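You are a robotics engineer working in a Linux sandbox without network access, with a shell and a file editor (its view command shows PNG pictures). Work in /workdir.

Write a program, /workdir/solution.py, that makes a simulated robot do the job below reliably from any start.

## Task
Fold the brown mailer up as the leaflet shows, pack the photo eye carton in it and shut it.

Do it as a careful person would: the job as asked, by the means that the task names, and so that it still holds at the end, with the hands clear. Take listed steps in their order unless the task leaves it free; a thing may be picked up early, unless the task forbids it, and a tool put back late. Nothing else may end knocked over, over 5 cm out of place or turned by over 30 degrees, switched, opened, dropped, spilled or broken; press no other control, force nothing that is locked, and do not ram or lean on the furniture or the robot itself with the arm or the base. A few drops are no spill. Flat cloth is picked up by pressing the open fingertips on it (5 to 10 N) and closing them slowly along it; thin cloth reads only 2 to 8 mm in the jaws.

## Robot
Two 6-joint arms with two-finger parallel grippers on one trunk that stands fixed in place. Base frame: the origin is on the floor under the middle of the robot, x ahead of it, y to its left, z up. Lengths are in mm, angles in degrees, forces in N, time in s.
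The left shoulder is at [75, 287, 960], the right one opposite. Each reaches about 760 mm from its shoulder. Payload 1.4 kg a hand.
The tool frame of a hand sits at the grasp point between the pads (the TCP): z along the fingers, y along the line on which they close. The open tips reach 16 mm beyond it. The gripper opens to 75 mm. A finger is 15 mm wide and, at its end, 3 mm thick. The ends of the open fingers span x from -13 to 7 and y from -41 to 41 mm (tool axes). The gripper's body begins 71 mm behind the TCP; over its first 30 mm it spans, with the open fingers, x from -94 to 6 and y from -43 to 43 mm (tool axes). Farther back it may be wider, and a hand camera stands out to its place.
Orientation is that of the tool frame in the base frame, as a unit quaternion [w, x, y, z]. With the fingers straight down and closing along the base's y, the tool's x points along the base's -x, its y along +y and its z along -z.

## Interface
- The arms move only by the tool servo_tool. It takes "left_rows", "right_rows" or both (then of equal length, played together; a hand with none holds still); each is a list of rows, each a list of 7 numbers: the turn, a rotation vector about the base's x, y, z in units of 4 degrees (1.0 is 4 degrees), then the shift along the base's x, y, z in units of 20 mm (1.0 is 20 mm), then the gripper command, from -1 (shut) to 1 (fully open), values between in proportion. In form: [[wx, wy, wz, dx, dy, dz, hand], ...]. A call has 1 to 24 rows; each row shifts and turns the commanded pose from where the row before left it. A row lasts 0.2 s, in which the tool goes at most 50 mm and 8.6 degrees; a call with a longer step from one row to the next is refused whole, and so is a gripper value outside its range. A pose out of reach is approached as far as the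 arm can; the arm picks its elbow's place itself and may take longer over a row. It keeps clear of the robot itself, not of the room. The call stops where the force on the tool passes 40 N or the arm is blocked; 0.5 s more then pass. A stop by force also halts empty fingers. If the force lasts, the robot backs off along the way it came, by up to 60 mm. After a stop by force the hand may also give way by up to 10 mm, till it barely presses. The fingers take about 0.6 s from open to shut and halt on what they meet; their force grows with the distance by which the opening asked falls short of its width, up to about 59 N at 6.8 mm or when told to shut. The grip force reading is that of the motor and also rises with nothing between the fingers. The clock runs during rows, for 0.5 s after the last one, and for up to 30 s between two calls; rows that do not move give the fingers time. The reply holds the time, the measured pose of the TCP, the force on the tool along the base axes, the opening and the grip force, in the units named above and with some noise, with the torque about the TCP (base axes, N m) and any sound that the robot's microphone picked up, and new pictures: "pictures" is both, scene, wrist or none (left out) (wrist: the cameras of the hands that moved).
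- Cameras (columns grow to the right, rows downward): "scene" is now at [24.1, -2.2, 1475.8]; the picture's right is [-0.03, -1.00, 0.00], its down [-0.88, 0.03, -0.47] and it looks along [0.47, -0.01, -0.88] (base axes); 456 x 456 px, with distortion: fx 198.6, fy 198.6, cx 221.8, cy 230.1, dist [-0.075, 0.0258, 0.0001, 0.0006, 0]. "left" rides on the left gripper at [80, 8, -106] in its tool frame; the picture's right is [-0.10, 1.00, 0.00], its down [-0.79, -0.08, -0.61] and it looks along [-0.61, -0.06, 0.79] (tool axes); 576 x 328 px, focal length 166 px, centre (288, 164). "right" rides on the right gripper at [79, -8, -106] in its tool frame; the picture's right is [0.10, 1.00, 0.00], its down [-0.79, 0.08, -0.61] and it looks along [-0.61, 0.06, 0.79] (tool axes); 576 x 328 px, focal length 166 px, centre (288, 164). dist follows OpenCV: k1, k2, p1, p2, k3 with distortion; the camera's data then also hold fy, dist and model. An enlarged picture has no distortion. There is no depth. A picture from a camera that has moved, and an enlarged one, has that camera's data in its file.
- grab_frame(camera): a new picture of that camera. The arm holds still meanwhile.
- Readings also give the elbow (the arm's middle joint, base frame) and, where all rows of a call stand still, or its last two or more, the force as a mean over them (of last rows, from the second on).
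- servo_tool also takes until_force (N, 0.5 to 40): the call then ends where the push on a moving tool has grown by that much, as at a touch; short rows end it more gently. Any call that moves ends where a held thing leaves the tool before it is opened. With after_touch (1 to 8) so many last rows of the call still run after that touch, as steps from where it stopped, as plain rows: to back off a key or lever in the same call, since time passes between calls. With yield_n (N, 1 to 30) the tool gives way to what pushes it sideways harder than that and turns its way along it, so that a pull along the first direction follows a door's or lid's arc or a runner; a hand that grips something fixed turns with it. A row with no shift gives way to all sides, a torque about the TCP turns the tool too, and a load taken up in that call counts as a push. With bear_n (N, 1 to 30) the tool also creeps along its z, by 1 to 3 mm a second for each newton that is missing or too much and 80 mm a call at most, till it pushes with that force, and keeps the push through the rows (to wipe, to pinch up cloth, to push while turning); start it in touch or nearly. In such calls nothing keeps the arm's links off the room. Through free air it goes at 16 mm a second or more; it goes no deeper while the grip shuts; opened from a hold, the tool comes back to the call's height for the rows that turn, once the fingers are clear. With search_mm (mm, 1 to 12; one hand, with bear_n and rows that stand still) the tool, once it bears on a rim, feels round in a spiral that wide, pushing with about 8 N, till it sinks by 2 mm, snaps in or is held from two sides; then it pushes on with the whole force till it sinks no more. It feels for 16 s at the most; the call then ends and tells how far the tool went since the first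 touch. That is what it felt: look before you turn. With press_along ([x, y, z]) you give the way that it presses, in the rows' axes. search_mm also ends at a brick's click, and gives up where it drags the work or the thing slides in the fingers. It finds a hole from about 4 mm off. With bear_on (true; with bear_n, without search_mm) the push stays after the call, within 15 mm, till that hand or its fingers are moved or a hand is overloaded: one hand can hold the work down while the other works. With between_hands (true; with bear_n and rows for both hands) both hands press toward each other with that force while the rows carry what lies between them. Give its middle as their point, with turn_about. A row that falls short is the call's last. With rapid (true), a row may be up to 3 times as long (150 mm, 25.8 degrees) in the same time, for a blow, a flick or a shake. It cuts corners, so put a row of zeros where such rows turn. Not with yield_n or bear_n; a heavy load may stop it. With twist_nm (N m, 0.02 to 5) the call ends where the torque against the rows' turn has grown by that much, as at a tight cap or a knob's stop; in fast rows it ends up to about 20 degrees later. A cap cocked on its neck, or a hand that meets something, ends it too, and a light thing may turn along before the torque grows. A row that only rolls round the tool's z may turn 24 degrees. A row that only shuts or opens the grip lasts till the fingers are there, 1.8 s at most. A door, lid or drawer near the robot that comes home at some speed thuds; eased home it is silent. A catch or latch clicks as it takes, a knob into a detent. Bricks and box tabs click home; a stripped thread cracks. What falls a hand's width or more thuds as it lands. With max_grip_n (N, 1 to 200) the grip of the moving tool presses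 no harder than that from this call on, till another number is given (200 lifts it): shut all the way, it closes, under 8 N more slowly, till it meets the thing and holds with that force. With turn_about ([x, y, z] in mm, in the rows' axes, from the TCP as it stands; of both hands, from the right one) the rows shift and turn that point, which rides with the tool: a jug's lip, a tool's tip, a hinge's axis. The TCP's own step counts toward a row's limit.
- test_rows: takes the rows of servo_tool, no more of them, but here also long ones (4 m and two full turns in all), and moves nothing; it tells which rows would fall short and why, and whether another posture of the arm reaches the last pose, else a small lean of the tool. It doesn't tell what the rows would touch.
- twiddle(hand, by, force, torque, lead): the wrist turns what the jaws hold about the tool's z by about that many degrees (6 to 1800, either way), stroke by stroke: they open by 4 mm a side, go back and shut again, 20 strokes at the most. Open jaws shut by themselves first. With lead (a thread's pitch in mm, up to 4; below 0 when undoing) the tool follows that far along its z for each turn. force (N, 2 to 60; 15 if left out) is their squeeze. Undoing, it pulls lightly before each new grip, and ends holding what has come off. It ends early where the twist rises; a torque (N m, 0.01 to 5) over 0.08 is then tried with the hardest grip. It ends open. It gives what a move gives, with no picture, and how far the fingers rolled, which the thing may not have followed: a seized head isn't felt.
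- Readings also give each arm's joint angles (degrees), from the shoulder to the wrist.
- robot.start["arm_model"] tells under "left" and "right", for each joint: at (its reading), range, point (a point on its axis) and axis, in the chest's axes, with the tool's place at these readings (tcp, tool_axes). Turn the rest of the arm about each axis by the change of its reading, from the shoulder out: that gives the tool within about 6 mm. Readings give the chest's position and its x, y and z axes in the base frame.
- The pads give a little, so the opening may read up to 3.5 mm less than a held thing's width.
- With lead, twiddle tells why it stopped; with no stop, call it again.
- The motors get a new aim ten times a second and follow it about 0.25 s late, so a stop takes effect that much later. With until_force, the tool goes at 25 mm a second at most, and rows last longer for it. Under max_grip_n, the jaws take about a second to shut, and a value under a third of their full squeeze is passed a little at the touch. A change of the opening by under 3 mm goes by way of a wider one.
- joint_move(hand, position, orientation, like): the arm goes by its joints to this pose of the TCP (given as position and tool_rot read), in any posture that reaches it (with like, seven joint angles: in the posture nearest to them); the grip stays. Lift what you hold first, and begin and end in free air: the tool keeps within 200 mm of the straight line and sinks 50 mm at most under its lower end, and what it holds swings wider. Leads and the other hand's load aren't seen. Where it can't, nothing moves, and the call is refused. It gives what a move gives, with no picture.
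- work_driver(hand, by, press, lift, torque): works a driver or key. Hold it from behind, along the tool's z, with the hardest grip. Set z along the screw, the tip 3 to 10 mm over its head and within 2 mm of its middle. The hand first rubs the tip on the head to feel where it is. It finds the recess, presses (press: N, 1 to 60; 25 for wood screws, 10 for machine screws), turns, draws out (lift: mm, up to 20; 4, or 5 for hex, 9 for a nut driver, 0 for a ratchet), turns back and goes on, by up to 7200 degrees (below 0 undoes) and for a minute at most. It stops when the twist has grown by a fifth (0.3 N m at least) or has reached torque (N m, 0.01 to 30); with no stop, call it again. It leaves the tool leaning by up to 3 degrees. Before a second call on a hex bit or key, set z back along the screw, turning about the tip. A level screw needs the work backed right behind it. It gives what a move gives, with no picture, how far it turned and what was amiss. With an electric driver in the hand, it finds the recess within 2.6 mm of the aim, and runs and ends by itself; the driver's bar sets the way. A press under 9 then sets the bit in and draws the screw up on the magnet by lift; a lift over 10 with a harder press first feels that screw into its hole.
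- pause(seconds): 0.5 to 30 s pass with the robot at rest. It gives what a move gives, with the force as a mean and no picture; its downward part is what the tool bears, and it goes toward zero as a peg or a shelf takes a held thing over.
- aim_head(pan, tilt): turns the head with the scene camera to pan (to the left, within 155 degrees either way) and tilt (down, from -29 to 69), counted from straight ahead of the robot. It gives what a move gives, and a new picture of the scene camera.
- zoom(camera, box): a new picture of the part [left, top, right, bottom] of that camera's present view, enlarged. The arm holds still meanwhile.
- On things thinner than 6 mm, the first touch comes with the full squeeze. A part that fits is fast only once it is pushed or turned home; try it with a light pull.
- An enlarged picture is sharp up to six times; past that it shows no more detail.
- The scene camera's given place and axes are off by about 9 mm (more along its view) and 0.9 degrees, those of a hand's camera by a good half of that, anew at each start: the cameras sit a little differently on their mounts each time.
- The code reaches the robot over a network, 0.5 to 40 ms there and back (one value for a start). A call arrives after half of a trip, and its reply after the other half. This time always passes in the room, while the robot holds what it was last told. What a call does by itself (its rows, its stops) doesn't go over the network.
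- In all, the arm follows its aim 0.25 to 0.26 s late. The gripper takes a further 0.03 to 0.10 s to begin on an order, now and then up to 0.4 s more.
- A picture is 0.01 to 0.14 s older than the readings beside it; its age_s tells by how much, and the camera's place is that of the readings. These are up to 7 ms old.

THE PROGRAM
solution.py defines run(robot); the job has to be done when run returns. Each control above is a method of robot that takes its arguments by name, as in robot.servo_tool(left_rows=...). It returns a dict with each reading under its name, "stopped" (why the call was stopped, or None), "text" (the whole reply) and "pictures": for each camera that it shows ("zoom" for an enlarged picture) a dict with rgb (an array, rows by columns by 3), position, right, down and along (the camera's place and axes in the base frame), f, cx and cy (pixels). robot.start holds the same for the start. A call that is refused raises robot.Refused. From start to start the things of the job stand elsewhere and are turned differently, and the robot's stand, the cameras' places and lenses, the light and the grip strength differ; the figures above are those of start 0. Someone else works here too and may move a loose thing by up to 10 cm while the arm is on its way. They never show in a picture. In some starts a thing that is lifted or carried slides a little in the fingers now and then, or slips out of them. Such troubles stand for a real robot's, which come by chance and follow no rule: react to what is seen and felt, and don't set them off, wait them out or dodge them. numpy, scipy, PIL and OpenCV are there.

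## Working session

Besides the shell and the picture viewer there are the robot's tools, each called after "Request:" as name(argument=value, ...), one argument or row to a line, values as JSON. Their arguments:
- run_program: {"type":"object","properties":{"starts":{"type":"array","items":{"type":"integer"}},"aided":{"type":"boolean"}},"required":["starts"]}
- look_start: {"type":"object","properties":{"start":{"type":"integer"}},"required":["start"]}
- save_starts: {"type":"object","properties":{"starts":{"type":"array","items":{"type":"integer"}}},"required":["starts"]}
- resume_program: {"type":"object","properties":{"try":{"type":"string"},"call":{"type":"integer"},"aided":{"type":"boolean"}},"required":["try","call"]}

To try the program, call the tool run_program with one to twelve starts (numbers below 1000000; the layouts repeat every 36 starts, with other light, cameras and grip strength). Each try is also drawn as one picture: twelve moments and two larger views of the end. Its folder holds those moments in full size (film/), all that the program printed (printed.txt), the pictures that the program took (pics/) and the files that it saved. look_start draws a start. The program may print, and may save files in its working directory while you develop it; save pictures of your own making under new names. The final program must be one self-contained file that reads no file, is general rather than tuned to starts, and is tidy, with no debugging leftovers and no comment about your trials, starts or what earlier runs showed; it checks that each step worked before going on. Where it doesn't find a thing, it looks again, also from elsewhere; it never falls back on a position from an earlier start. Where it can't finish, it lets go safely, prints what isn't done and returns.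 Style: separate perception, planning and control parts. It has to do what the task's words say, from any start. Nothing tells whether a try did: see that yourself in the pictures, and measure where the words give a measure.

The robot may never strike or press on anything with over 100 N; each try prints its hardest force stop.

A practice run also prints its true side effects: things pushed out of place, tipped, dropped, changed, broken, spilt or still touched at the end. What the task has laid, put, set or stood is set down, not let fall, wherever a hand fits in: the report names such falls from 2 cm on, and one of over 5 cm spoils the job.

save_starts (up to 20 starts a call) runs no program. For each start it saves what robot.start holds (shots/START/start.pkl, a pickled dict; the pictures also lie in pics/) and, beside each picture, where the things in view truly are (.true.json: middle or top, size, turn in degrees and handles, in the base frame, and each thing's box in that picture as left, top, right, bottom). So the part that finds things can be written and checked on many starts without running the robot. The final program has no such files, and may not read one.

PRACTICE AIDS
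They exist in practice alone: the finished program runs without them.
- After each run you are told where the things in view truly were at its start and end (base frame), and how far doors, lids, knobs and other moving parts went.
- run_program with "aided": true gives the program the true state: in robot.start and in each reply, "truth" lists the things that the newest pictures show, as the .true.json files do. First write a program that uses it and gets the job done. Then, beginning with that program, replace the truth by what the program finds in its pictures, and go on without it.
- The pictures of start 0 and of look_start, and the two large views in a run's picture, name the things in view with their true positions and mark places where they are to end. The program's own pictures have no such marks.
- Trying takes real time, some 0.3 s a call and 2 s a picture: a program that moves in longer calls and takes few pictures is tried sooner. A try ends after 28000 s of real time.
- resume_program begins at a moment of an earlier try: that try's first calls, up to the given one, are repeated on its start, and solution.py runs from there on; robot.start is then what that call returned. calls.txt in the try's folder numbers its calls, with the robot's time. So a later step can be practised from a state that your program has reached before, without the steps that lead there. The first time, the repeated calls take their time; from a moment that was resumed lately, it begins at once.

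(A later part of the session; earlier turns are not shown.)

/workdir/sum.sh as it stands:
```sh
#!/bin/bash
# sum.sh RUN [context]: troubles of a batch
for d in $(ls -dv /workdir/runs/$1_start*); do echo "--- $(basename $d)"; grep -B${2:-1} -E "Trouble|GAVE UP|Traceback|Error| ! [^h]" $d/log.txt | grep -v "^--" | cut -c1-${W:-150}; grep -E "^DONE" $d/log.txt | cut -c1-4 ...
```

Request:
run_program(
  starts=[56,57,58,129,54,55,82,43],
  aided=true,
)

```text
start 56: the program ran to its end; ended at 1052 s after 607 calls; force stops 2, the hardest at 40 N; side effects: none; picture: runs/136_start56/film.png
truly, at the start (base frame, mm): brown mailer middle [472.0, 156.0, 731.0], turned -45.0 degrees; photo eye carton middle [687.0, -112.0, 743.0], turned 79.0 degrees; brown mailer inside top [475.0, 159.0, 733.0], turned -45.0 degrees; brown mailer left inner wall middle [346.0, 283.0, 731.0], turned to 0.0 degrees (shut 90.0, open 0.0); brown mailer left wall top middle [367.0, 262.0, 731.0], turned to 0.0 degrees (shut 90.0, open 0.0); brown mailer left back ear middle [449.0, 295.0, 731.0], turned to 0.0 degrees (shut 90.0, open 0.0); brown mailer left outer wall middle [388.0, 241.0, 731.0], turned to -0.0 degrees (shut 90.0, open 0.0); brown mailer left lid wing middle [518.0, 344.0, 731.0], turned to 0.0 degrees (shut 90.0, open 0.0); brown mailer left front ear middle [334.0, 179.0, 731.0], turned to -0.0 degrees (shut 90.0, open 0.0)
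truly, at the end (base frame, mm): brown mailer middle [366.0, 137.0, 731.0], turned -90.0 degrees; photo eye carton middle [361.0, 120.0, 746.0], turned 89.0 degrees; brown mailer inside top [370.0, 136.0, 733.0], turned -90.0 degrees; brown mailer left wall top middle [366.0, 227.0, 785.0], turned to 83.7 degrees (shut 90.0, open 0.0); brown mailer left front ear middle [334.0, 227.0, 757.0], turned to 89.5 degrees (shut 90.0, open 0.0); brown mailer left outer wall middle [366.0, 230.0, 758.0], turned to 89.5 degrees (shut 90.0, open 0.0); brown mailer left inner wall middle [366.0, 223.0, 759.0], turned to 95.5 degrees (shut 90.0, open 0.0); brown mailer left lid wing middle [366.0, 219.0, 763.0], turned to 88.9 degrees (shut 90.0, open 0.0); brown mailer left back ear middle [397.0, 227.0, 756.0], turned to 89.5 degrees (shut 90.0, open 0.0); brown mailer front wall middle [309.0, 137.0, 758.0], turned to 88.9 degrees (shut 90.0, open 0.0); brown mailer tuck flap middle [312.0, 137.0, 757.0], turned to 88.6 degrees (shut 90.0, open 0.0); brown mailer lid middle [366.0, 137.0, 782.0], turned to 90.9 degrees (shut 90.0, open 0.0); brown mailer back wall middle [422.0, 136.0, 758.0], turned to 91.4 degrees (shut 90.0, open 0.0)
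truly, parts that move: brown mailer left inner wall turns from 90 (shut) to 0 (open) degrees: 0 at the start, 0 to 109.8 on the way, 95.5 at the end; brown mailer left wall top turns from 90 (shut) to 0 (open) degrees: 0 at the start, 0 to 98.4 on the way, 83.7 at the end; brown mailer left back ear turns from 90 (shut) to 0 (open) degrees: 0 at the start, -31.2 to 147.6 on the way, 89.5 at the end; brown mailer left outer wall turns from 90 (shut) to 0 (open) degrees: -0 at the start, -0 to 90.5 on the way, 89.5 at the end; brown mailer left lid wing turns from 90 (shut) to 0 (open) degrees: 0 at the start, -0.2 to 172 on the way, 88.9 at the end; brown mailer left front ear turns from 90 (shut) to 0 (open) degrees: -0 at the start, -15.8 to 157.4 on the way, 89.5 at the end; brown mailer back wall turns from 90 (shut) to 0 (open) degrees: -0 at the start, -0.1 to 150.9 on the way, 91.4 at the end; brown mailer front wall turns from 90 (shut) to 0 (open) degrees: 0 at the start, -4.6 to 142.4 on the way, 88.9 at the end

start 57: the program ran to its end; ended at 1027 s after 635 calls; force stops 0; side effects: none; picture: runs/136_start57/film.png
truly, at the start (base frame, mm): brown mailer middle [366.0, 77.0, 731.0], turned -30.0 degrees; photo eye carton middle [589.0, -55.0, 743.0], turned 111.0 degrees; brown mailer inside top [368.0, 81.0, 733.0], turned -30.0 degrees; brown mailer left back ear middle [309.0, 206.0, 731.0], turned to 0.0 degrees (shut 90.0, open 0.0); brown mailer left lid wing middle [363.0, 271.0, 731.0], turned to 0.0 degrees (shut 90.0, open 0.0); brown mailer back wall middle [408.0, 149.0, 731.0], turned to -0.0 degrees (shut 90.0, open 0.0); brown mailer left outer wall middle [263.0, 138.0, 731.0], turned to -0.0 degrees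 (shut 90.0, open 0.0); brown mailer left wall top middle [237.0, 153.0, 731.0], turned to 0.0 degrees (shut 90.0, open 0.0); brown mailer lid middle [449.0, 219.0, 731.0], turned to -0.0 degrees (shut 90.0, open 0.0); brown mailer left inner wall middle [212.0, 168.0, 731.0], turned to 0.0 degrees (shut 90.0, open 0.0); brown mailer tuck flap middle [489.0, 286.0, 731.0], turned to -0.0 degrees (shut 90.0, open 0.0); brown mailer left front ear middle [226.0, 65.0, 731.0], turned to -0.0 degrees (shut 90.0, open 0.0); brown mailer right lid wing middle [537.0, 169.0, 731.0], turned to 0.0 degrees (shut 90.0, open 0.0); brown mailer front wall middle [324.0, 6.0, 731.0], turned to 0.0 degrees (shut 90.0, open 0.0); brown mailer right back ear middle [506.0, 90.0, 731.0], turned to 0.0 degrees (shut 90.0, open 0.0); brown mailer right outer wall middle [470.0, 16.0, 731.0], turned to -0.0 degrees (shut 90.0, open 0.0)
truly, at the end (base frame, mm): brown mailer middle [384.0, 50.0, 731.0], turned -90.0 degrees; photo eye carton middle [539.0, -123.0, 743.0], turned 106.0 degrees; brown mailer inside top [388.0, 50.0, 733.0], turned -90.0 degrees; brown mailer left wall top middle [384.0, 140.0, 785.0], turned to 81.6 degrees (shut 90.0, open 0.0); brown mailer left lid wing middle [446.0, 151.0, 841.0], turned to 0.8 degrees (shut 90.0, open 0.0); brown mailer left front ear middle [352.0, 140.0, 757.0], turned to 89.5 degrees (shut 90.0, open 0.0); brown mailer left outer wall middle [384.0, 144.0, 758.0], turned to 89.5 degrees (shut 90.0, open 0.0); brown mailer left inner wall middle [384.0, 136.0, 759.0], turned to 97.6 degrees (shut 90.0, open 0.0); brown mailer left back ear middle [417.0, 140.0, 758.0], turned to 89.5 degrees (shut 90.0, open 0.0); leaflet middle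 [654.0, 451.0, 863.0], turned -40.0 degrees
truly, parts that move: brown mailer left back ear turns from 90 (shut) to 0 (open) degrees: 0 at the start, -25 to 151.6 on the way, 89.5 at the end; brown mailer left lid wing turns from 90 (shut) to 0 (open) degrees: 0 at the start, 0 to 1.5 on the way, 0.8 at the end; brown mailer back wall turns from 90 (shut) to 0 (open) degrees: -0 at the start, -0.1 to 148.5 on the way, 87.6 at the end; brown mailer left outer wall turns from 90 (shut) to 0 (open) degrees: -0 at the start, -0 to 90.5 on the way, 89.5 at the end; brown mailer left wall top turns from 90 (shut) to 0 (open) degrees: 0 at the start, 0 to 98.9 on the way, 81.6 at the end; brown mailer lid turns from 90 (shut) to 0 (open) degrees: -0 at the start, -1.4 to 4.3 on the way, -1.3 at the end; brown mailer left inner wall turns from 90 (shut) to 0 (open) degrees: 0 at the start, 0 to 110.9 on the way, 97.6 at the end; brown mailer tuck flap turns from 90 (shut) to 0 (open) degrees: -0 at the start, -0 to 0.6 on the way, 0.6 at the end

start 58: the program ran to its end; ended at 896 s after 552 calls; force stops 0; side effects: none; picture: runs/136_start58/film.png
truly, at the start (base frame, mm): brown mailer middle [286.0, 167.0, 731.0], turned -14.0 degrees; photo eye carton middle [553.0, -57.0, 743.0], turned 114.0 degrees; brown mailer inside top [287.0, 171.0, 733.0], turned -14.0 degrees; brown mailer back wall middle [306.0, 248.0, 731.0], turned to -0.0 degrees (shut 90.0, open 0.0); brown mailer lid middle [326.0, 327.0, 731.0], turned to -0.0 degrees (shut 90.0, open 0.0); brown mailer right lid wing middle [425.0, 304.0, 731.0], turned to 0.0 degrees (shut 90.0, open 0.0); brown mailer right back ear middle [417.0, 219.0, 731.0], turned to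 0.0 degrees (shut 90.0, open 0.0); brown mailer left lid wing middle [228.0, 353.0, 731.0], turned to 0.0 degrees (shut 90.0, open 0.0); brown mailer left back ear middle [195.0, 274.0, 731.0], turned to 0.0 degrees (shut 90.0, open 0.0); brown mailer tuck flap middle [345.0, 402.0, 731.0], turned to -0.0 degrees (shut 90.0, open 0.0); brown mailer right outer wall middle [403.0, 138.0, 731.0], turned to -0.0 degrees (shut 90.0, open 0.0); brown mailer left outer wall middle [170.0, 196.0, 731.0], turned to -0.0 degrees (shut 90.0, open 0.0); brown mailer right wall top middle [432.0, 131.0, 731.0], turned to 0.0 degrees (shut 90.0, open 0.0); brown mailer front wall middle [266.0, 87.0, 731.0], turned to 0.0 degrees (shut 90.0, open 0.0); brown mailer right inner wall middle [460.0, 124.0, 731.0], turned to 0.0 degrees (shut 90.0, open 0.0); brown mailer right front ear middle [378.0, 60.0, 731.0], turned to -0.0 degrees (shut 90.0, open 0.0)
truly, at the end (base frame, mm): brown mailer middle [367.0, 61.0, 731.0], turned -97.0 degrees; photo eye carton middle [365.0, 43.0, 746.0], turned 81.0 degrees; brown mailer inside top [371.0, 61.0, 733.0], turned -97.0 degrees; brown mailer left lid wing middle [385.0, 142.0, 821.0], turned to 89.4 degrees (shut 90.0, open 0.0); brown mailer left front ear middle [345.0, 155.0, 758.0], turned to 89.5 degrees (shut 90.0, open 0.0); brown mailer left wall top middle [377.0, 151.0, 785.0], turned to 83.0 degrees (shut 90.0, open 0.0); brown mailer left outer wall middle [378.0, 154.0, 758.0], turned to 89.5 degrees (shut 90.0, open 0.0); brown mailer left inner wall middle [377.0, 147.0, 759.0], turned to 96.2 degrees (shut 90.0, open 0.0); brown mailer left back ear middle [408.0, 147.0, 756.0], turned to 89.5 degrees (shut 90.0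, open 0.0); leaflet middle [639.0, 469.0, 863.0], turned -59.0 degrees; brown mailer tuck flap middle [340.0, 64.0, 877.0], turned to 57.2 degrees (shut 90.0, open 0.0)
truly, parts that move: brown mailer back wall turns from 90 (shut) to 0 (open) degrees: -0 at the start, -0.1 to 149.1 on the way, 91.4 at the end; brown mailer lid turns from 90 (shut) to 0 (open) degrees: -0 at the start, -36.8 to 58.9 on the way, 31.1 at the end; brown mailer right lid wing turns from 90 (shut) to 0 (open) degrees: 0 at the start, -1.5 to 166.1 on the way, 93.8 at the end; brown mailer right back ear turns from 90 (shut) to 0 (open) degrees: 0 at the start, -13.5 to 153.3 on the way, 89.5 at the end; brown mailer left lid wing turns from 90 (shut) to 0 (open) degrees: 0 at the start, -0.3 to 172 on the way, 89.4 at the end; brown mailer left back ear turns from 90 (shut) to 0 (open) degrees: 0 at the start, -26.7 to 148.8 on the way, 89.5 at the end; brown mailer tuck flap turns from 90 (shut) to 0 (open) degrees: -0 at the start, -0 to 113.2 on the way, 57.2 at the end; brown mailer right outer wall turns from 90 (shut) to 0 (open) degrees: -0 at the start, -0 to 90.5 on the way, 89.5 at the end

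start 129: the program ran to its end; ended at 940 s after 555 calls; force stops 1, the hardest at 40 N; side effects: none; picture: runs/136_start129/film.png
truly, at the start (base frame, mm): brown mailer middle [366.0, 77.0, 731.0], turned -30.0 degrees; photo eye carton middle [589.0, -55.0, 743.0], turned 111.0 degrees; brown mailer inside top [368.0, 81.0, 733.0], turned -30.0 degrees; brown mailer left back ear middle [309.0, 206.0, 731.0], turned to 0.0 degrees (shut 90.0, open 0.0); brown mailer left lid wing middle [363.0, 271.0, 731.0], turned to 0.0 degrees (shut 90.0, open 0.0); brown mailer back wall middle [408.0, 149.0, 731.0], turned to -0.0 degrees (shut 90.0, open 0.0); brown mailer left outer wall middle [263.0, 138.0, 731.0], turned to -0.0 degrees (shut 90.0, open 0.0); brown mailer lid middle [449.0, 219.0, 731.0], turned to -0.0 degrees (shut 90.0, open 0.0); brown mailer left wall top middle [237.0, 153.0, 731.0], turned to 0.0 degrees (shut 90.0, open 0.0); brown mailer left inner wall middle [212.0, 168.0, 731.0], turned to 0.0 degrees (shut 90.0, open 0.0); brown mailer tuck flap middle [489.0, 286.0, 731.0], turned to -0.0 degrees (shut 90.0, open 0.0); brown mailer left front ear middle [226.0, 65.0, 731.0], turned to -0.0 degrees (shut 90.0, open 0.0); brown mailer front wall middle [324.0, 6.0, 731.0], turned to 0.0 degrees (shut 90.0, open 0.0); brown mailer right lid wing middle [537.0, 169.0, 731.0], turned to 0.0 degrees (shut 90.0, open 0.0); brown mailer right back ear middle [506.0, 90.0, 731.0], turned to 0.0 degrees (shut 90.0, open 0.0); brown mailer right outer wall middle [470.0, 16.0, 731.0], turned to -0.0 degrees (shut 90.0, open 0.0)
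truly, at the end (base frame, mm): brown mailer middle [388.0, 47.0, 731.0], turned -90.0 degrees; brown mailer inside top [392.0, 47.0, 733.0], turned -90.0 degrees; brown mailer left wall top middle [387.0, 137.0, 785.0], turned to 83.0 degrees (shut 90.0, open 0.0); brown mailer left front ear middle [355.0, 137.0, 757.0], turned to 89.5 degrees (shut 90.0, open 0.0); brown mailer left outer wall middle [387.0, 141.0, 758.0], turned to 89.5 degrees (shut 90.0, open 0.0); brown mailer left inner wall middle [387.0, 133.0, 759.0], turned to 96.1 degrees (shut 90.0, open 0.0); brown mailer left lid wing middle [387.0, 127.0, 763.0], turned to 96.1 degrees (shut 90.0, open 0.0); brown mailer left back ear middle [418.0, 137.0, 756.0], turned to 89.5 degrees (shut 90.0, open 0.0); leaflet middle [654.0, 451.0, 863.0], turned -40.0 degrees
truly, parts that move: brown mailer left back ear turns from 90 (shut) to 0 (open) degrees: 0 at the start, -26.5 to 150.8 on the way, 89.5 at the end; brown mailer left lid wing turns from 90 (shut) to 0 (open) degrees: 0 at the start, 0 to 172 on the way, 96.1 at the end; brown mailer back wall turns from 90 (shut) to 0 (open) degrees: -0 at the start, -0.1 to 149 on the way, 91.4 at the end; brown mailer left outer wall turns from 90 (shut) to 0 (open) degrees: -0 at the start, -0 to 90.5 on the way, 89.5 at the end; brown mailer lid turns from 90 (shut) to 0 (open) degrees: -0 at the start, -39.6 to 91 on the way, 90.8 at the end; brown mailer left wall top turns from 90 (shut) to 0 (open) degrees: 0 at the start, 0 to 98.4 on the way, 83 at the end; brown mailer left inner wall turns from 90 (shut) to 0 (open) degrees: 0 at the start, 0 to 110.3 on the way, 96.1 at the end; brown mailer tuck flap turns from 90 (shut) to 0 (open) degrees: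 -0 at the start, -0.7 to 120.5 on the way, 88.8 at the end

start 54: the program ran to its end; ended at 976 s after 677 calls; force stops 0; side effects: none; picture: runs/136_start54/film.png
truly, at the start (base frame, mm): brown mailer middle [361.0, 130.0, 731.0], turned -81.0 degrees; photo eye carton middle [636.0, -162.0, 743.0], turned 178.0 degrees; brown mailer inside top [365.0, 131.0, 733.0], turned -81.0 degrees; brown mailer left back ear middle [424.0, 256.0, 731.0], turned to 0.0 degrees (shut 90.0, open 0.0); brown mailer left outer wall middle [342.0, 249.0, 731.0], turned to -0.0 degrees (shut 90.0, open 0.0); brown mailer left wall top middle [338.0, 278.0, 731.0], turned to 0.0 degrees (shut 90.0, open 0.0); brown mailer left inner wall middle [333.0, 307.0, 731.0], turned to 0.0 degrees (shut 90.0, open 0.0); brown mailer left lid wing middle [509.0, 256.0, 731.0], turned to 0.0 degrees (shut 90.0, open 0.0); brown mailer back wall middle [443.0, 143.0, 731.0], turned to -0.0 degrees (shut 90.0, open 0.0); brown mailer left front ear middle [262.0, 231.0, 731.0], turned to -0.0 degrees (shut 90.0, open 0.0); brown mailer lid middle [523.0, 156.0, 731.0], turned to -0.0 degrees (shut 90.0, open 0.0); brown mailer front wall middle [279.0, 117.0, 731.0], turned to 0.0 degrees (shut 90.0, open 0.0); brown mailer tuck flap middle [600.0, 167.0, 731.0], turned to -0.0 degrees (shut 90.0, open 0.0); leaflet middle [665.0, 378.0, 863.0], turned -57.0 degrees; brown mailer right back ear middle [459.0, 29.0, 731.0], turned to 0.0 degrees (shut 90.0, open 0.0); brown mailer right outer wall middle [379.0, 12.0, 731.0], turned to -0.0 degrees (shut 90.0, open 0.0)
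truly, at the end (base frame, mm): brown mailer middle [354.0, 72.0, 731.0], turned -90.0 degrees; brown mailer inside top [358.0, 72.0, 733.0], turned -90.0 degrees; brown mailer left wall top middle [354.0, 162.0, 785.0], turned to 85.8 degrees (shut 90.0, open 0.0); brown mailer left front ear middle [320.0, 162.0, 759.0], turned to 89.4 degrees (shut 90.0, open 0.0); brown mailer left outer wall middle [354.0, 165.0, 758.0], turned to 89.5 degrees (shut 90.0, open 0.0); brown mailer left inner wall middle [354.0, 158.0, 759.0], turned to 93.4 degrees (shut 90.0, open 0.0); brown mailer left lid wing middle [354.0, 154.0, 763.0], turned to 88.9 degrees (shut 90.0, open 0.0); brown mailer left back ear middle [385.0, 162.0, 756.0], turned to 89.5 degrees (shut 90.0, open 0.0); brown mailer front wall middle [295.0, 72.0, 758.0], turned to 84.1 degrees (shut 90.0, open 0.0); brown mailer tuck flap middle [300.0, 72.0, 757.0], turned to 88.5 degrees (shut 90.0, open 0.0); brown mailer lid middle [355.0, 72.0, 782.0], turned to 90.8 degrees (shut 90.0, open 0.0)
truly, parts that move: brown mailer left back ear turns from 90 (shut) to 0 (open) degrees: 0 at the start, -28.5 to 150.2 on the way, 89.5 at the end; brown mailer left outer wall turns from 90 (shut) to 0 (open) degrees: -0 at the start, -0 to 90.5 on the way, 89.5 at the end; brown mailer left wall top turns from 90 (shut) to 0 (open) degrees: 0 at the start, 0 to 99.1 on the way, 85.8 at the end; brown mailer left inner wall turns from 90 (shut) to 0 (open) degrees: 0 at the start, 0 to 108.7 on the way, 93.4 at the end; brown mailer left lid wing turns from 90 (shut) to 0 (open) degrees: 0 at the start, 0 to 172 on the way, 88.9 at the end; brown mailer back wall turns from 90 (shut) to 0 (open) degrees: -0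 at the start, -0.1 to 150 on the way, 91.4 at the end; brown mailer left front ear turns from 90 (shut) to 0 (open) degrees: -0 at the start, -19 to 157.4 on the way, 89.4 at the end; brown mailer lid turns from 90 (shut) to 0 (open) degrees: -0 at the start, -40.5 to 91 on the way, 90.8 at the end

start 55: the program ran to its end; ended at 1025 s after 709 calls; force stops 0; side effects: none; picture: runs/136_start55/film.png
truly, at the start (base frame, mm): brown mailer middle [446.0, -2.0, 731.0], turned -24.0 degrees; photo eye carton middle [643.0, -182.0, 743.0], turned -164.0 degrees; brown mailer inside top [447.0, 2.0, 733.0], turned -24.0 degrees; brown mailer left wall top middle [309.0, 60.0, 731.0], turned to 0.0 degrees (shut 90.0, open 0.0); brown mailer left outer wall middle [336.0, 48.0, 731.0], turned to -0.0 degrees (shut 90.0, open 0.0); brown mailer left inner wall middle [282.0, 72.0, 731.0], turned to 0.0 degrees (shut 90.0, open 0.0); brown mailer left back ear middle [375.0, 120.0, 731.0], turned to 0.0 degrees (shut 90.0, open 0.0); brown mailer left front ear middle [308.0, -29.0, 731.0], turned to -0.0 degrees (shut 90.0, open 0.0); brown mailer front wall middle [412.0, -77.0, 731.0], turned to 0.0 degrees (shut 90.0, open 0.0); brown mailer left lid wing middle [421.0, 191.0, 731.0], turned to 0.0 degrees (shut 90.0, open 0.0); brown mailer back wall middle [480.0, 74.0, 731.0], turned to -0.0 degrees (shut 90.0, open 0.0); brown mailer right front ear middle [517.0, -123.0, 731.0], turned to -0.0 degrees (shut 90.0, open 0.0); brown mailer lid middle [513.0, 148.0, 731.0], turned to -0.0 degrees (shut 90.0, open 0.0); brown mailer right outer wall middle [555.0, -51.0, 731.0], turned to -0.0 degrees (shut 90.0, open 0.0);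 brown mailer tuck flap middle [545.0, 219.0, 731.0], turned to -0.0 degrees (shut 90.0, open 0.0); brown mailer right back ear middle [584.0, 26.0, 731.0], turned to 0.0 degrees (shut 90.0, open 0.0)
truly, at the end (base frame, mm): brown mailer middle [375.0, 60.0, 731.0], turned -86.0 degrees; photo eye carton middle [377.0, 48.0, 746.0], turned -82.0 degrees; brown mailer inside top [379.0, 60.0, 733.0], turned -86.0 degrees; brown mailer left wall top middle [368.0, 150.0, 785.0], turned to 85.9 degrees (shut 90.0, open 0.0); brown mailer left front ear middle [334.0, 147.0, 759.0], turned to 89.4 degrees (shut 90.0, open 0.0); brown mailer left outer wall middle [367.0, 153.0, 758.0], turned to 89.5 degrees (shut 90.0, open 0.0); brown mailer left inner wall middle [368.0, 146.0, 759.0], turned to 93.3 degrees (shut 90.0, open 0.0); brown mailer left lid wing middle [368.0, 142.0, 763.0], turned to 88.8 degrees (shut 90.0, open 0.0); brown mailer left back ear middle [399.0, 152.0, 756.0], turned to 89.5 degrees (shut 90.0, open 0.0)
truly, parts that move: brown mailer left wall top turns from 90 (shut) to 0 (open) degrees: 0 at the start, 0 to 98.2 on the way, 85.9 at the end; brown mailer left outer wall turns from 90 (shut) to 0 (open) degrees: -0 at the start, -0 to 90.5 on the way, 89.5 at the end; brown mailer left inner wall turns from 90 (shut) to 0 (open) degrees: 0 at the start, 0 to 110.2 on the way, 93.3 at the end; brown mailer left back ear turns from 90 (shut) to 0 (open) degrees: 0 at the start, -30.5 to 150.2 on the way, 89.5 at the end; brown mailer left front ear turns from 90 (shut) to 0 (open) degrees: -0 at the start, -7.4 to 159.1 on the way, 89.4 at the end; brown mailer front wall turns from 90 (shut) to 0 (open) degrees: 0 at the start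, -4.5 to 138.3 on the way, 84.9 at the end; brown mailer left lid wing turns from 90 (shut) to 0 (open) degrees: 0 at the start, 0 to 171.1 on the way, 88.8 at the end; brown mailer back wall turns from 90 (shut) to 0 (open) degrees: -0 at the start, -0.2 to 150.4 on the way, 91.4 at the end

start 82: the program ran to its end; ended at 1009 s after 694 calls; force stops 0; side effects: none; picture: runs/136_start82/film.png
truly, at the start (base frame, mm): brown mailer middle [376.0, 81.0, 731.0], turned 15.0 degrees; photo eye carton middle [524.0, -151.0, 743.0], turned -152.0 degrees; brown mailer inside top [375.0, 85.0, 733.0], turned 15.0 degrees; brown mailer tuck flap middle [315.0, 316.0, 731.0], turned to -0.0 degrees (shut 90.0, open 0.0); brown mailer lid middle [335.0, 240.0, 731.0], turned to -0.0 degrees (shut 90.0, open 0.0); brown mailer left lid wing middle [236.0, 216.0, 731.0], turned to 0.0 degrees (shut 90.0, open 0.0); brown mailer right lid wing middle [432.0, 267.0, 731.0], turned to 0.0 degrees (shut 90.0, open 0.0); brown mailer back wall middle [355.0, 162.0, 731.0], turned to -0.0 degrees (shut 90.0, open 0.0); leaflet middle [630.0, 386.0, 863.0], turned -32.0 degrees; brown mailer left back ear middle [245.0, 131.0, 731.0], turned to 0.0 degrees (shut 90.0, open 0.0)
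truly, at the end (base frame, mm): brown mailer middle [368.0, 65.0, 731.0], turned -84.0 degrees; brown mailer inside top [372.0, 65.0, 733.0], turned -84.0 degrees; brown mailer left wall top middle [359.0, 154.0, 785.0], turned to 85.2 degrees (shut 90.0, open 0.0); brown mailer left front ear middle [325.0, 151.0, 759.0], turned to 89.4 degrees (shut 90.0, open 0.0); brown mailer left outer wall middle [358.0, 158.0, 758.0], turned to 89.5 degrees (shut 90.0, open 0.0); brown mailer left inner wall middle [359.0, 150.0, 759.0], turned to 94.0 degrees (shut 90.0, open 0.0); brown mailer left lid wing middle [359.0, 146.0, 763.0], turned to 89.0 degrees (shut 90.0, open 0.0); brown mailer left back ear middle [390.0, 157.0, 756.0], turned to 89.5 degrees (shut 90.0, open 0.0); leaflet middle [630.0, 386.0, 863.0], turned -32.0 degrees
truly, parts that move: brown mailer tuck flap turns from 90 (shut) to 0 (open) degrees: -0 at the start, -0.1 to 120 on the way, 88.6 at the end; brown mailer lid turns from 90 (shut) to 0 (open) degrees: -0 at the start, -40.7 to 91 on the way, 90.8 at the end; brown mailer left lid wing turns from 90 (shut) to 0 (open) degrees: 0 at the start, 0 to 171.6 on the way, 89 at the end; brown mailer right lid wing turns from 90 (shut) to 0 (open) degrees: 0 at the start, -1.5 to 172 on the way, 90.5 at the end; brown mailer back wall turns from 90 (shut) to 0 (open) degrees: -0 at the start, -0.2 to 148.8 on the way, 91.4 at the end; brown mailer left back ear turns from 90 (shut) to 0 (open) degrees: 0 at the start, -26 to 146.8 on the way, 89.5 at the end; brown mailer right back ear turns from 90 (shut) to 0 (open) degrees: 0 at the start, -12.5 to 154.9 on the way, 89.4 at the end; brown mailer front wall turns from 90 (shut) to 0 (open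) degrees: 0 at the start, -5.3 to 139.6 on the way, 84.6 at the end

start 43: the program ran to its end; ended at 1050 s after 720 calls; force stops 0; side effects: none; picture: runs/136_start43/film.png
truly, at the start (base frame, mm): brown mailer middle [396.0, 133.0, 731.0], turned -56.0 degrees; photo eye carton middle [572.0, -61.0, 743.0], turned 79.0 degrees; brown mailer inside top [399.0, 135.0, 733.0], turned -56.0 degrees; brown mailer left front ear middle [264.0, 182.0, 731.0], turned to -0.0 degrees (shut 90.0, open 0.0); brown mailer left outer wall middle [329.0, 232.0, 731.0], turned to -0.0 degrees (shut 90.0, open 0.0); brown mailer left wall top middle [312.0, 257.0, 731.0], turned to 0.0 degrees (shut 90.0, open 0.0); brown mailer front wall middle [327.0, 87.0, 731.0], turned to 0.0 degrees (shut 90.0, open 0.0); brown mailer left inner wall middle [295.0, 281.0, 731.0], turned to 0.0 degrees (shut 90.0, open 0.0); brown mailer left back ear middle [399.0, 274.0, 731.0], turned to 0.0 degrees (shut 90.0, open 0.0); brown mailer back wall middle [465.0, 179.0, 731.0], turned to -0.0 degrees (shut 90.0, open 0.0); brown mailer right front ear middle [392.0, -8.0, 731.0], turned to -0.0 degrees (shut 90.0, open 0.0); brown mailer right outer wall middle [463.0, 33.0, 731.0], turned to -0.0 degrees (shut 90.0, open 0.0); brown mailer left lid wing middle [476.0, 310.0, 731.0], turned to 0.0 degrees (shut 90.0, open 0.0); brown mailer lid middle [532.0, 225.0, 731.0], turned to -0.0 degrees (shut 90.0, open 0.0); brown mailer right wall top middle [480.0, 9.0, 731.0], turned to 0.0 degrees (shut 90.0, open 0.0); brown mailer right back ear middle [528.0, 84.0, 731.0], turned to 0.0 degrees (shut 90.0, open 0.0)
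truly, at the end (base frame, mm): brown mailer middle [404.0, 65.0, 731.0], turned -91.0 degrees; brown mailer inside top [408.0, 65.0, 733.0], turned -91.0 degrees; brown mailer left front ear middle [371.0, 155.0, 759.0], turned to 89.4 degrees (shut 90.0, open 0.0); brown mailer left wall top middle [405.0, 155.0, 785.0], turned to 83.7 degrees (shut 90.0, open 0.0); brown mailer left outer wall middle [405.0, 158.0, 758.0], turned to 89.5 degrees (shut 90.0, open 0.0); brown mailer left inner wall middle [405.0, 151.0, 759.0], turned to 95.4 degrees (shut 90.0, open 0.0); leaflet middle [629.0, 506.0, 863.0], turned -49.0 degrees; brown mailer left lid wing middle [405.0, 147.0, 763.0], turned to 89.1 degrees (shut 90.0, open 0.0); brown mailer left back ear middle [436.0, 155.0, 756.0], turned to 89.5 degrees (shut 90.0, open 0.0)
truly, parts that move: brown mailer left front ear turns from 90 (shut) to 0 (open) degrees: -0 at the start, -6.1 to 154.4 on the way, 89.4 at the end; brown mailer left outer wall turns from 90 (shut) to 0 (open) degrees: -0 at the start, -0 to 90.5 on the way, 89.5 at the end; brown mailer left wall top turns from 90 (shut) to 0 (open) degrees: 0 at the start, 0 to 98.7 on the way, 83.7 at the end; brown mailer front wall turns from 90 (shut) to 0 (open) degrees: 0 at the start, -4.7 to 138.1 on the way, 85.1 at the end; brown mailer left inner wall turns from 90 (shut) to 0 (open) degrees: 0 at the start, 0 to 111.2 on the way, 95.4 at the end; brown mailer left back ear turns from 90 (shut) to 0 (open) degrees: 0 at the start, -27 to 153.5 on the way, 89.5 at the end; brown mailer back wall turns from 90 (shut) to 0 (open) degrees: -0 at the start, -0.2 to 149 on the way, 91.4 at the end; brown mailer right front ear turns from 90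 (shut) to 0 (open) degrees: -0 at the start, -6.1 to 158.5 on the way, 89.4 at the end
```

```bash
cd /workdir && W=200 ./sum.sh 136 2
```

```text
--- 136_start43
 #523 l [180.7 -14.9 120.7] e [ 1.7  0.1 -6.3] 1d o0.0 g40 f4 F=86 B=91 lid=51 flap=50 Lw=89 Rw=94 dM[ 1.3 -2.9]-0
#527 look lid_is_shut 0.81 err[-0.9  1.5]0.0 mv[ 1. -3.]-0 B92/? lid85/? flap90/50
Trouble in the step "shut the lid": the lid does not stay shut.
DONE track 8.0 calls 720 real 1272s cpu 117s sim 1050s 

--- 136_start54
 #487 l [179.6 -13.3 126.4] e [ 0.6  1.7 -0.6] 1d o0.0 g42 f3 F=89 B=91 lid=51 flap=46 Lw=89 Rw=89 dM[ 0.  -2.1]-0
#490 look lid_is_shut 0.88 err[-0.1  1.1]-0.0 mv[ 0. -2.]-0 B92/? lid89/51 flap85/46
Trouble in the step "shut the lid": the lid does not stay shut.
DONE track 7.0 calls 677 real 1147s cpu 87s sim 976s 

--- 136_start55
 #512 l [179.3 -12.  123.4] e [ 0.3  3.  -3.6] 1d o0.0 g38 f3 F=88 B=91 lid=51 flap=48 Lw=88 Rw=92 dM[-0.6 -2.1]-1
#515 look lid_is_shut 0.87 err[1.  1.4]0.6 mv[-1. -2.]-1 B92/? lid89/? flap90/48
Trouble in the step "shut the lid": the lid does not stay shut.
DONE track 8.0 calls 709 real 1232s cpu 102s sim 1024s 

--- 136_start56
#106 look calibrate 1.00 err[-0.4  1.3]0.1 mv[ 0. -1.]-0 
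#119 look calibrate 1.00 err[-0.2  1.2]0.1 mv[ 0. -1.]-0 
   #131 ! stopped in row 2 (left hand): the force on the tool passed its limit at 40 N (the readings are from after the 
   stop l [ 29.3 -24.4   6. ] F [ 0.1 -0.3  2.6] q [ 27.  36. 115.  16.  74. -27.] in follow
   stop r [ 62.7 -61.1  30. ] F [-0.5 -2.2  0. ] q [ 30.  39. 125. -18.  73.  85.] in follow
Trouble in the step "crease the front and back walls": stopped in row 2 (left hand): the force on the tool passed its limit at 40 N (the readings are from after the stop); the commanded pose is now th
   stop l [ 50.5 -55.3  21.9] F [-0.4 -0.3  2.4] q [  0.  22. 137.  19.  55. -86.] in follow
   stop r [91.4 -7.   5.9] F [-1.8  0.4  2.9] q [ 52.  68.  50.  58. 105.  47.] in follow
Trouble in the step "lock the side wall on the right": stopped in row 9 (right hand): the force on the tool passed its limit at 40 N (the readings are from after the stop); the commanded pose is now t
DONE track 8.0 raise_back:l33 calls 607 real 1206s cpu 174s sim 1052s 

--- 136_start57
#388 carton find_carton [ 540. -125.  108.] 26 1.3 err[1.  0.2]1 z13 tilt0
#389 look reach_carton 0.91 err[-0.8  1.2]0.2 mv[ 1. -1.]-0 
Trouble in the step "pack the carton": the hand does not get at the carton.
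#470 carton find_carton [ 540. -125.  108.] 26 1.2 err[0.9 0.8]1 z13 tilt0
#471 look reach_carton 0.92 err[-0.8  1.2]0.2 mv[ 1. -1.]-0 
Trouble in the step "pack the carton": the hand does not get at the carton.
#552 carton find_carton [ 541. -125.  108.] 26 1.2 err[0.9 0.8]1 z13 tilt0
#553 look reach_carton 0.90 err[-0.9  1.2]0.2 mv[ 1. -1.]-0 
Trouble in the step "pack the carton": the hand does not get at the carton.
#634 carton find_carton [ 542. -125.  107.] 26 1.2 err[0.3 1.5]0 z13 tilt0
#635 look reach_carton 0.90 err[-0.9  1.2]0.2 mv[ 1. -1.]-0 
Trouble in the step "pack the carton": the hand does not get at the carton.
GAVE UP pack the carton Lo=90 Lt=82 Li=98 B=88 lid=-1 flap=1 Lw=1 LB=90 Ro=90 Rt=83 F=89 LF=90 RF=90 RB=90 Ri=96 Rw=-0
track 3.0 calls 635 real 1099s cpu 145s sim 1026s 

--- 136_start58
 #519 r [  9.1 -39.7  79.2] e [-2.9 11.3  7.4] 3d o74.9 g6 f10 F=88 lid=51 flap=47 Lw=89 Rw=94 B=134 dM[ -0.7 -12.2]-5
 #526 r [  8.  -23.5  93.7] e [-4.  21.8 15.4] 7d o69.4 g8 f11 F=88 B=91 lid=30 flap=62 Lw=89 Rw=94 dM[ -1.  -14.5]-5
Trouble in the step "shut the lid": the card does not give way.
#540 look attempt -1.32 -1.35 -1.31 err[-0.5 14.6]5.4 mv[ -1. -15.]-5 F88/?
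Trouble in the step "shut the lid": the mailer does not look as it should.
#546 look attempt -1.32 -1.50 -1.30 err[-0.5 14.6]5.4 mv[ -1. -15.]-5 F88/?
Trouble in the step "shut the lid": the mailer does not look as it should.
#552 look attempt -1.31 -1.50 -1.31 err[-0.5 14.6]5.4 mv[ -1. -15.]-5 F88/?
Trouble in the step "shut the lid": the mailer does not look as it should.
GAVE UP shut the lid Lo=90 Ro=90 F=88 B=91 lid=31 flap=57 Lw=89 Rw=94 LF=90 LB=90 RB=90 Rt=84 Ri=95 RF=90 Lt=83 Li=96
track 27.0 raise_back:l32 calls 552 real 1036s cpu 96s sim 888s 

--- 136_start82
 #500 l [180.2 -13.5 125.1] e [ 1.2  1.5 -1.9] 1d o0.2 g42 f2 F=89 B=91 lid=51 flap=49 Lw=89 Rw=91 dM[-0.  -1.8]-0
#503 look lid_is_shut 0.86 err[0.1 0.8]0.0 mv[-0. -2.]-0 B93/? lid87/? flap90/49
Trouble in the step "shut the lid": the lid does not stay shut.
DONE track 8.0 calls 694 real 1224s cpu 107s sim 1009s 

--- 136_start129
   stop l [ 56.3 -57.8  21.9] F [-0.1  0.5  1.8] q [  4.  27. 128.  28.  53. -92.] in follow
   stop r [ 96.8 -10.7   6.1] F [-0.3 -1.   2.7] q [ 51.  56.  74.  46. 106.  62.] in follow
Trouble in the step "lock the side wall on the right": stopped in row 10 (right hand): the force on the tool passed its limit at 40 N (the readings are from after the stop); the commanded pose is now 
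DONE track 7.0 calls 555 real 1082s cpu 120s sim 939s 
```

```bash
cd /workdir && sed -n '/== .* pack/,$p' runs/136_start57/log.txt | cut -c1-200 | head -70; grep -n "places\|carton" runs/136_start57/log.txt | head -20
```

```text
== #302 pack t714
#306 look bring 0.89 err[-0.7  0.6]0.1 mv[-0.  1.]-1 F89/89
#310 look pack 0.97 err[-0.9  1.2]0.2 mv[ 1. -1.]-0 
#311 carton carton_is_packed [ 618. -105.  107.] 26 0.6 err[-0.9  2.5]1 z13 tilt0
#312 carton find_carton [ 619. -105.  107.] 26 -0.4 err[-0.9  1.2]1 z13 tilt0
transfer -2.9 back [-0.  -0.1  1. ] x [-1.  0.  0.]
transfer 0.8 back [ 0.2 -0.2  1. ] x [ 1.   0.  -0.2]
#315 carton carton_offset [ 619. -105.  107.] 26 0.4 err[-0.9  1.2]1 z13 tilt0
#323 carton find_carton [ 539. -125.  108.] 26 1.2 err[1. 1.]1 z13 tilt0
#324 look reach_carton 0.91 err[-0.9  1.2]0.2 mv[ 1. -1.]-0 
#325 carton find_carton [ 539. -125.  108.] 26 -0.8 err[1. 1.]1 z13 tilt0
transfer 0.8 back [ 0.  -0.2  1. ] x [1. 0. 0.]
transfer 0.8 back [ 0.2 -0.2  1. ] x [ 1.   0.  -0.2]
#328 carton carton_offset [ 544. -124.  -73.] 26 0.6 err[ 0.6 -3.8]0 z13 tilt0
#336 carton find_carton [ 539. -125.  108.] 26 1.2 err[1.1 0.8]1 z13 tilt0
#337 look reach_carton 0.89 err[-0.8  1.3]0.2 mv[ 1. -1.]-0 
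#338 carton find_carton [ 539. -125.  108.] 26 -0.8 err[1.1 0.8]1 z13 tilt0
transfer 0.8 back [ 0.  -0.2  1. ] x [ 1. -0. -0.]
transfer 0.8 back [ 0.2 -0.2  1. ] x [ 1.   0.  -0.2]
#341 carton carton_offset [ 544. -125.  -73.] 26 0.6 err[-0.2 -3.3]-0 z13 tilt0
#349 carton find_carton [ 539. -125.  108.] 26 1.2 err[1.1 0.8]1 z13 tilt0
#350 look reach_carton 0.90 err[-0.7  1.2]0.2 mv[ 1. -1.]-0 
#351 carton find_carton [ 539. -125.  108.] 26 -0.8 err[1.1 0.8]1 z13 tilt0
transfer 0.8 back [-0.  -0.2  1. ] x [1. 0. 0.]
transfer 0.8 back [ 0.2 -0.2  1. ] x [ 1.   0.  -0.2]
#354 carton carton_offset [ 543. -124.  -73.] 26 0.7 err[ 0.9 -3.2]0 z13 tilt0
#362 carton find_carton [ 539. -125.  108.] 26 1.3 err[1.  0.8]1 z13 tilt0
#363 look reach_carton 0.92 err[-0.9  1.2]0.2 mv[ 1. -1.]-0 
#364 carton find_carton [ 539. -125.  108.] 26 -0.8 err[1.  0.8]1 z13 tilt0
transfer 0.8 back [ 0.  -0.2  1. ] x [ 1.  0. -0.]
transfer 0.8 back [ 0.2 -0.2  1. ] x [ 1.   0.  -0.2]
#367 carton carton_offset [ 544. -125.  107.] 26 0.6 err[ 0.1 -3.8]0 z13 tilt0
#375 carton find_carton [ 539. -125.  108.] 26 1.2 err[1.1 0.8]1 z13 tilt0
#376 look reach_carton 0.91 err[-0.8  1.2]0.2 mv[ 1. -1.]-0 
#377 carton find_carton [ 539. -125.  108.] 26 -0.8 err[1.1 0.8]1 z13 tilt0
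transfer 0.8 back [-0.  -0.2  1. ] x [1. 0. 0.]
transfer 0.8 back [ 0.2 -0.2  1. ] x [ 1.   0.  -0.2]
#380 carton carton_offset [ 544. -125.  107.] 26 0.6 err[-0.7 -3.2]0 z13 tilt0
#388 carton find_carton [ 540. -125.  108.] 26 1.3 err[1.  0.2]1 z13 tilt0
#389 look reach_carton 0.91 err[-0.8  1.2]0.2 mv[ 1. -1.]-0 
Trouble in the step "pack the carton": the hand does not get at the carton.
#391 look attempt 0.92 err[-0.9  1.2]0.2 mv[ 1. -1.]-0 F89/?
#392 look pack 0.92 err[-0.8  1.2]0.2 mv[ 1. -1.]-0 
#393 carton carton_is_packed [ 537. -126.  103.] 26 0.7 err[1. 3.]-4 z13 tilt0
#394 carton find_carton [ 540. -125.  108.] 26 -0.8 err[1.  0.2]1 z13 tilt0
transfer 0.8 back [-0.  -0.2  1. ] x [ 1. -0.  0.]
transfer 0.8 back [ 0.2 -0.2  1. ] x [ 1.   0.  -0.2]
#397 carton carton_offset [ 544. -123.  108.] 26 0.7 err[ 1.9 -4.5]1 z13 tilt0
#405 carton find_carton [ 540. -125.  108.] 26 1.2 err[1.2 1.3]1 z13 tilt0
#406 look reach_carton 0.92 err[-0.8  1.2]0.2 mv[ 1. -1.]-0 
#407 carton find_carton [ 540. -125.  108.] 26 -0.9 err[1.2 1.3]1 z13 tilt0
transfer 0.8 back [ 0.  -0.2  1. ] x [ 1. -0.  0.]
transfer 0.8 back [ 0.2 -0.2  1. ] x [ 1.   0.  -0.2]
#410 carton carton_offset [ 544. -125.  107.] 26 0.8 err[ 0.1 -3.1]1 z13 tilt0
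#418 carton find_carton [ 540. -125.  108.] 26 1.2 err[1.2 1.3]1 z13 tilt0
#419 look reach_carton 0.91 err[-0.8  1.2]0.2 mv[ 1. -1.]-0 
#420 carton find_carton [ 540. -125.  108.] 26 -0.9 err[1.2 1.3]1 z13 tilt0
transfer 0.8 back [ 0.  -0.2  1. ] x [1. 0. 0.]
transfer 0.8 back [ 0.2 -0.2  1. ] x [ 1.   0.  -0.2]
#423 carton carton_offset [ 545. -125.  107.] 26 0.6 err[-0.5 -3.5]1 z13 tilt0
#431 carton find_carton [ 540. -125.  108.] 26 1.3 err[1.  0.9]1 z13 tilt0
#432 look reach_carton 0.91 err[-0.8  1.2]0.2 mv[ 1. -1.]-0 
#433 carton find_carton [ 540. -125.  108.] 26 -0.8 err[1.  0.9]1 z13 tilt0
transfer 0.8 back [-0.  -0.2  1. ] x [1. 0. 0.]
transfer 0.8 back [ 0.2 -0.2  1. ] x [ 1.   0.  -0.2]
#436 carton carton_offset [ 545. -125.  107.] 26 0.7 err[-0.4 -3.2]0 z13 tilt0
#444 carton find_carton [ 540. -125.  107.] 26 1.2 err[1.  0.9]1 z13 tilt0
#445 look reach_carton 0.92 err[-0.8  1.2]0.2 mv[ 1. -1.]-0 
#446 carton find_carton [ 540. -125.  107.] 26 -0.9 err[1.  0.9]1 z13 tilt0
transfer 0.8 back [ 0.  -0.2  1. ] x [1. 0. 0.]
2:#5 carton find_carton [586. -58. 119.] 26 1.0 err[0.2 6.9]7 z13 tilt0
3:#6 carton find_carton [592. -56. 113.] 26 0.4 err[0.3 0.8]1 z13 tilt0
8:places d198 1 sc(374,32,-46) wa(386,72,-58) le(434,-26,-64) ri(386,166,-94) li(386,46,-88) 1.2
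14:#53 carton carton_offset [592. -56. 113.] 26 0.5 err[0.3 0.8]1 z13 tilt0
15:#61 carton find_carton [ 619. -105.  107.] 26 1.1 err[-0.9  1.2]1 z13 tilt0
16:places d198 1 sc(398,16,-52) wa(398,35,-58) le(422,3,-58) ri(386,166,-94) li(386,46,-88) 1.2
78:#311 carton carton_is_packed [ 618. -105.  107.] 26 0.6 err[-0.9  2.5]1 z13 tilt0
79:#312 carton find_carton [ 619. -105.  107.] 26 -0.4 err[-0.9  1.2]1 z13 tilt0
82:#315 carton carton_offset [ 619. -105.  107.] 26 0.4 err[-0.9  1.2]1 z13 tilt0
83:#323 carton find_carton [ 539. -125.  108.] 26 1.2 err[1. 1.]1 z13 tilt0
84:#324 look reach_carton 0.91 err[-0.9  1.2]0.2 mv[ 1. -1.]-0 
85:#325 carton find_carton [ 539. -125.  108.] 26 -0.8 err[1. 1.]1 z13 tilt0
88:#328 carton carton_offset [ 544. -124.  -73.] 26 0.6 err[ 0.6 -3.8]0 z13 tilt0
89:#336 carton find_carton [ 539. -125.  108.] 26 1.2 err[1.1 0.8]1 z13 tilt0
90:#337 look reach_carton 0.89 err[-0.8  1.3]0.2 mv[ 1. -1.]-0 
91:#338 carton find_carton [ 539. -125.  108.] 26 -0.8 err[1.1 0.8]1 z13 tilt0
94:#341 carton carton_offset [ 544. -125.  -73.] 26 0.6 err[-0.2 -3.3]-0 z13 tilt0
95:#349 carton find_carton [ 539. -125.  108.] 26 1.2 err[1.1 0.8]1 z13 tilt0
96:#350 look reach_carton 0.90 err[-0.7  1.2]0.2 mv[ 1. -1.]-0 
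97:#351 carton find_carton [ 539. -125.  108.] 26 -0.8 err[1.1 0.8]1 z13 tilt0
```

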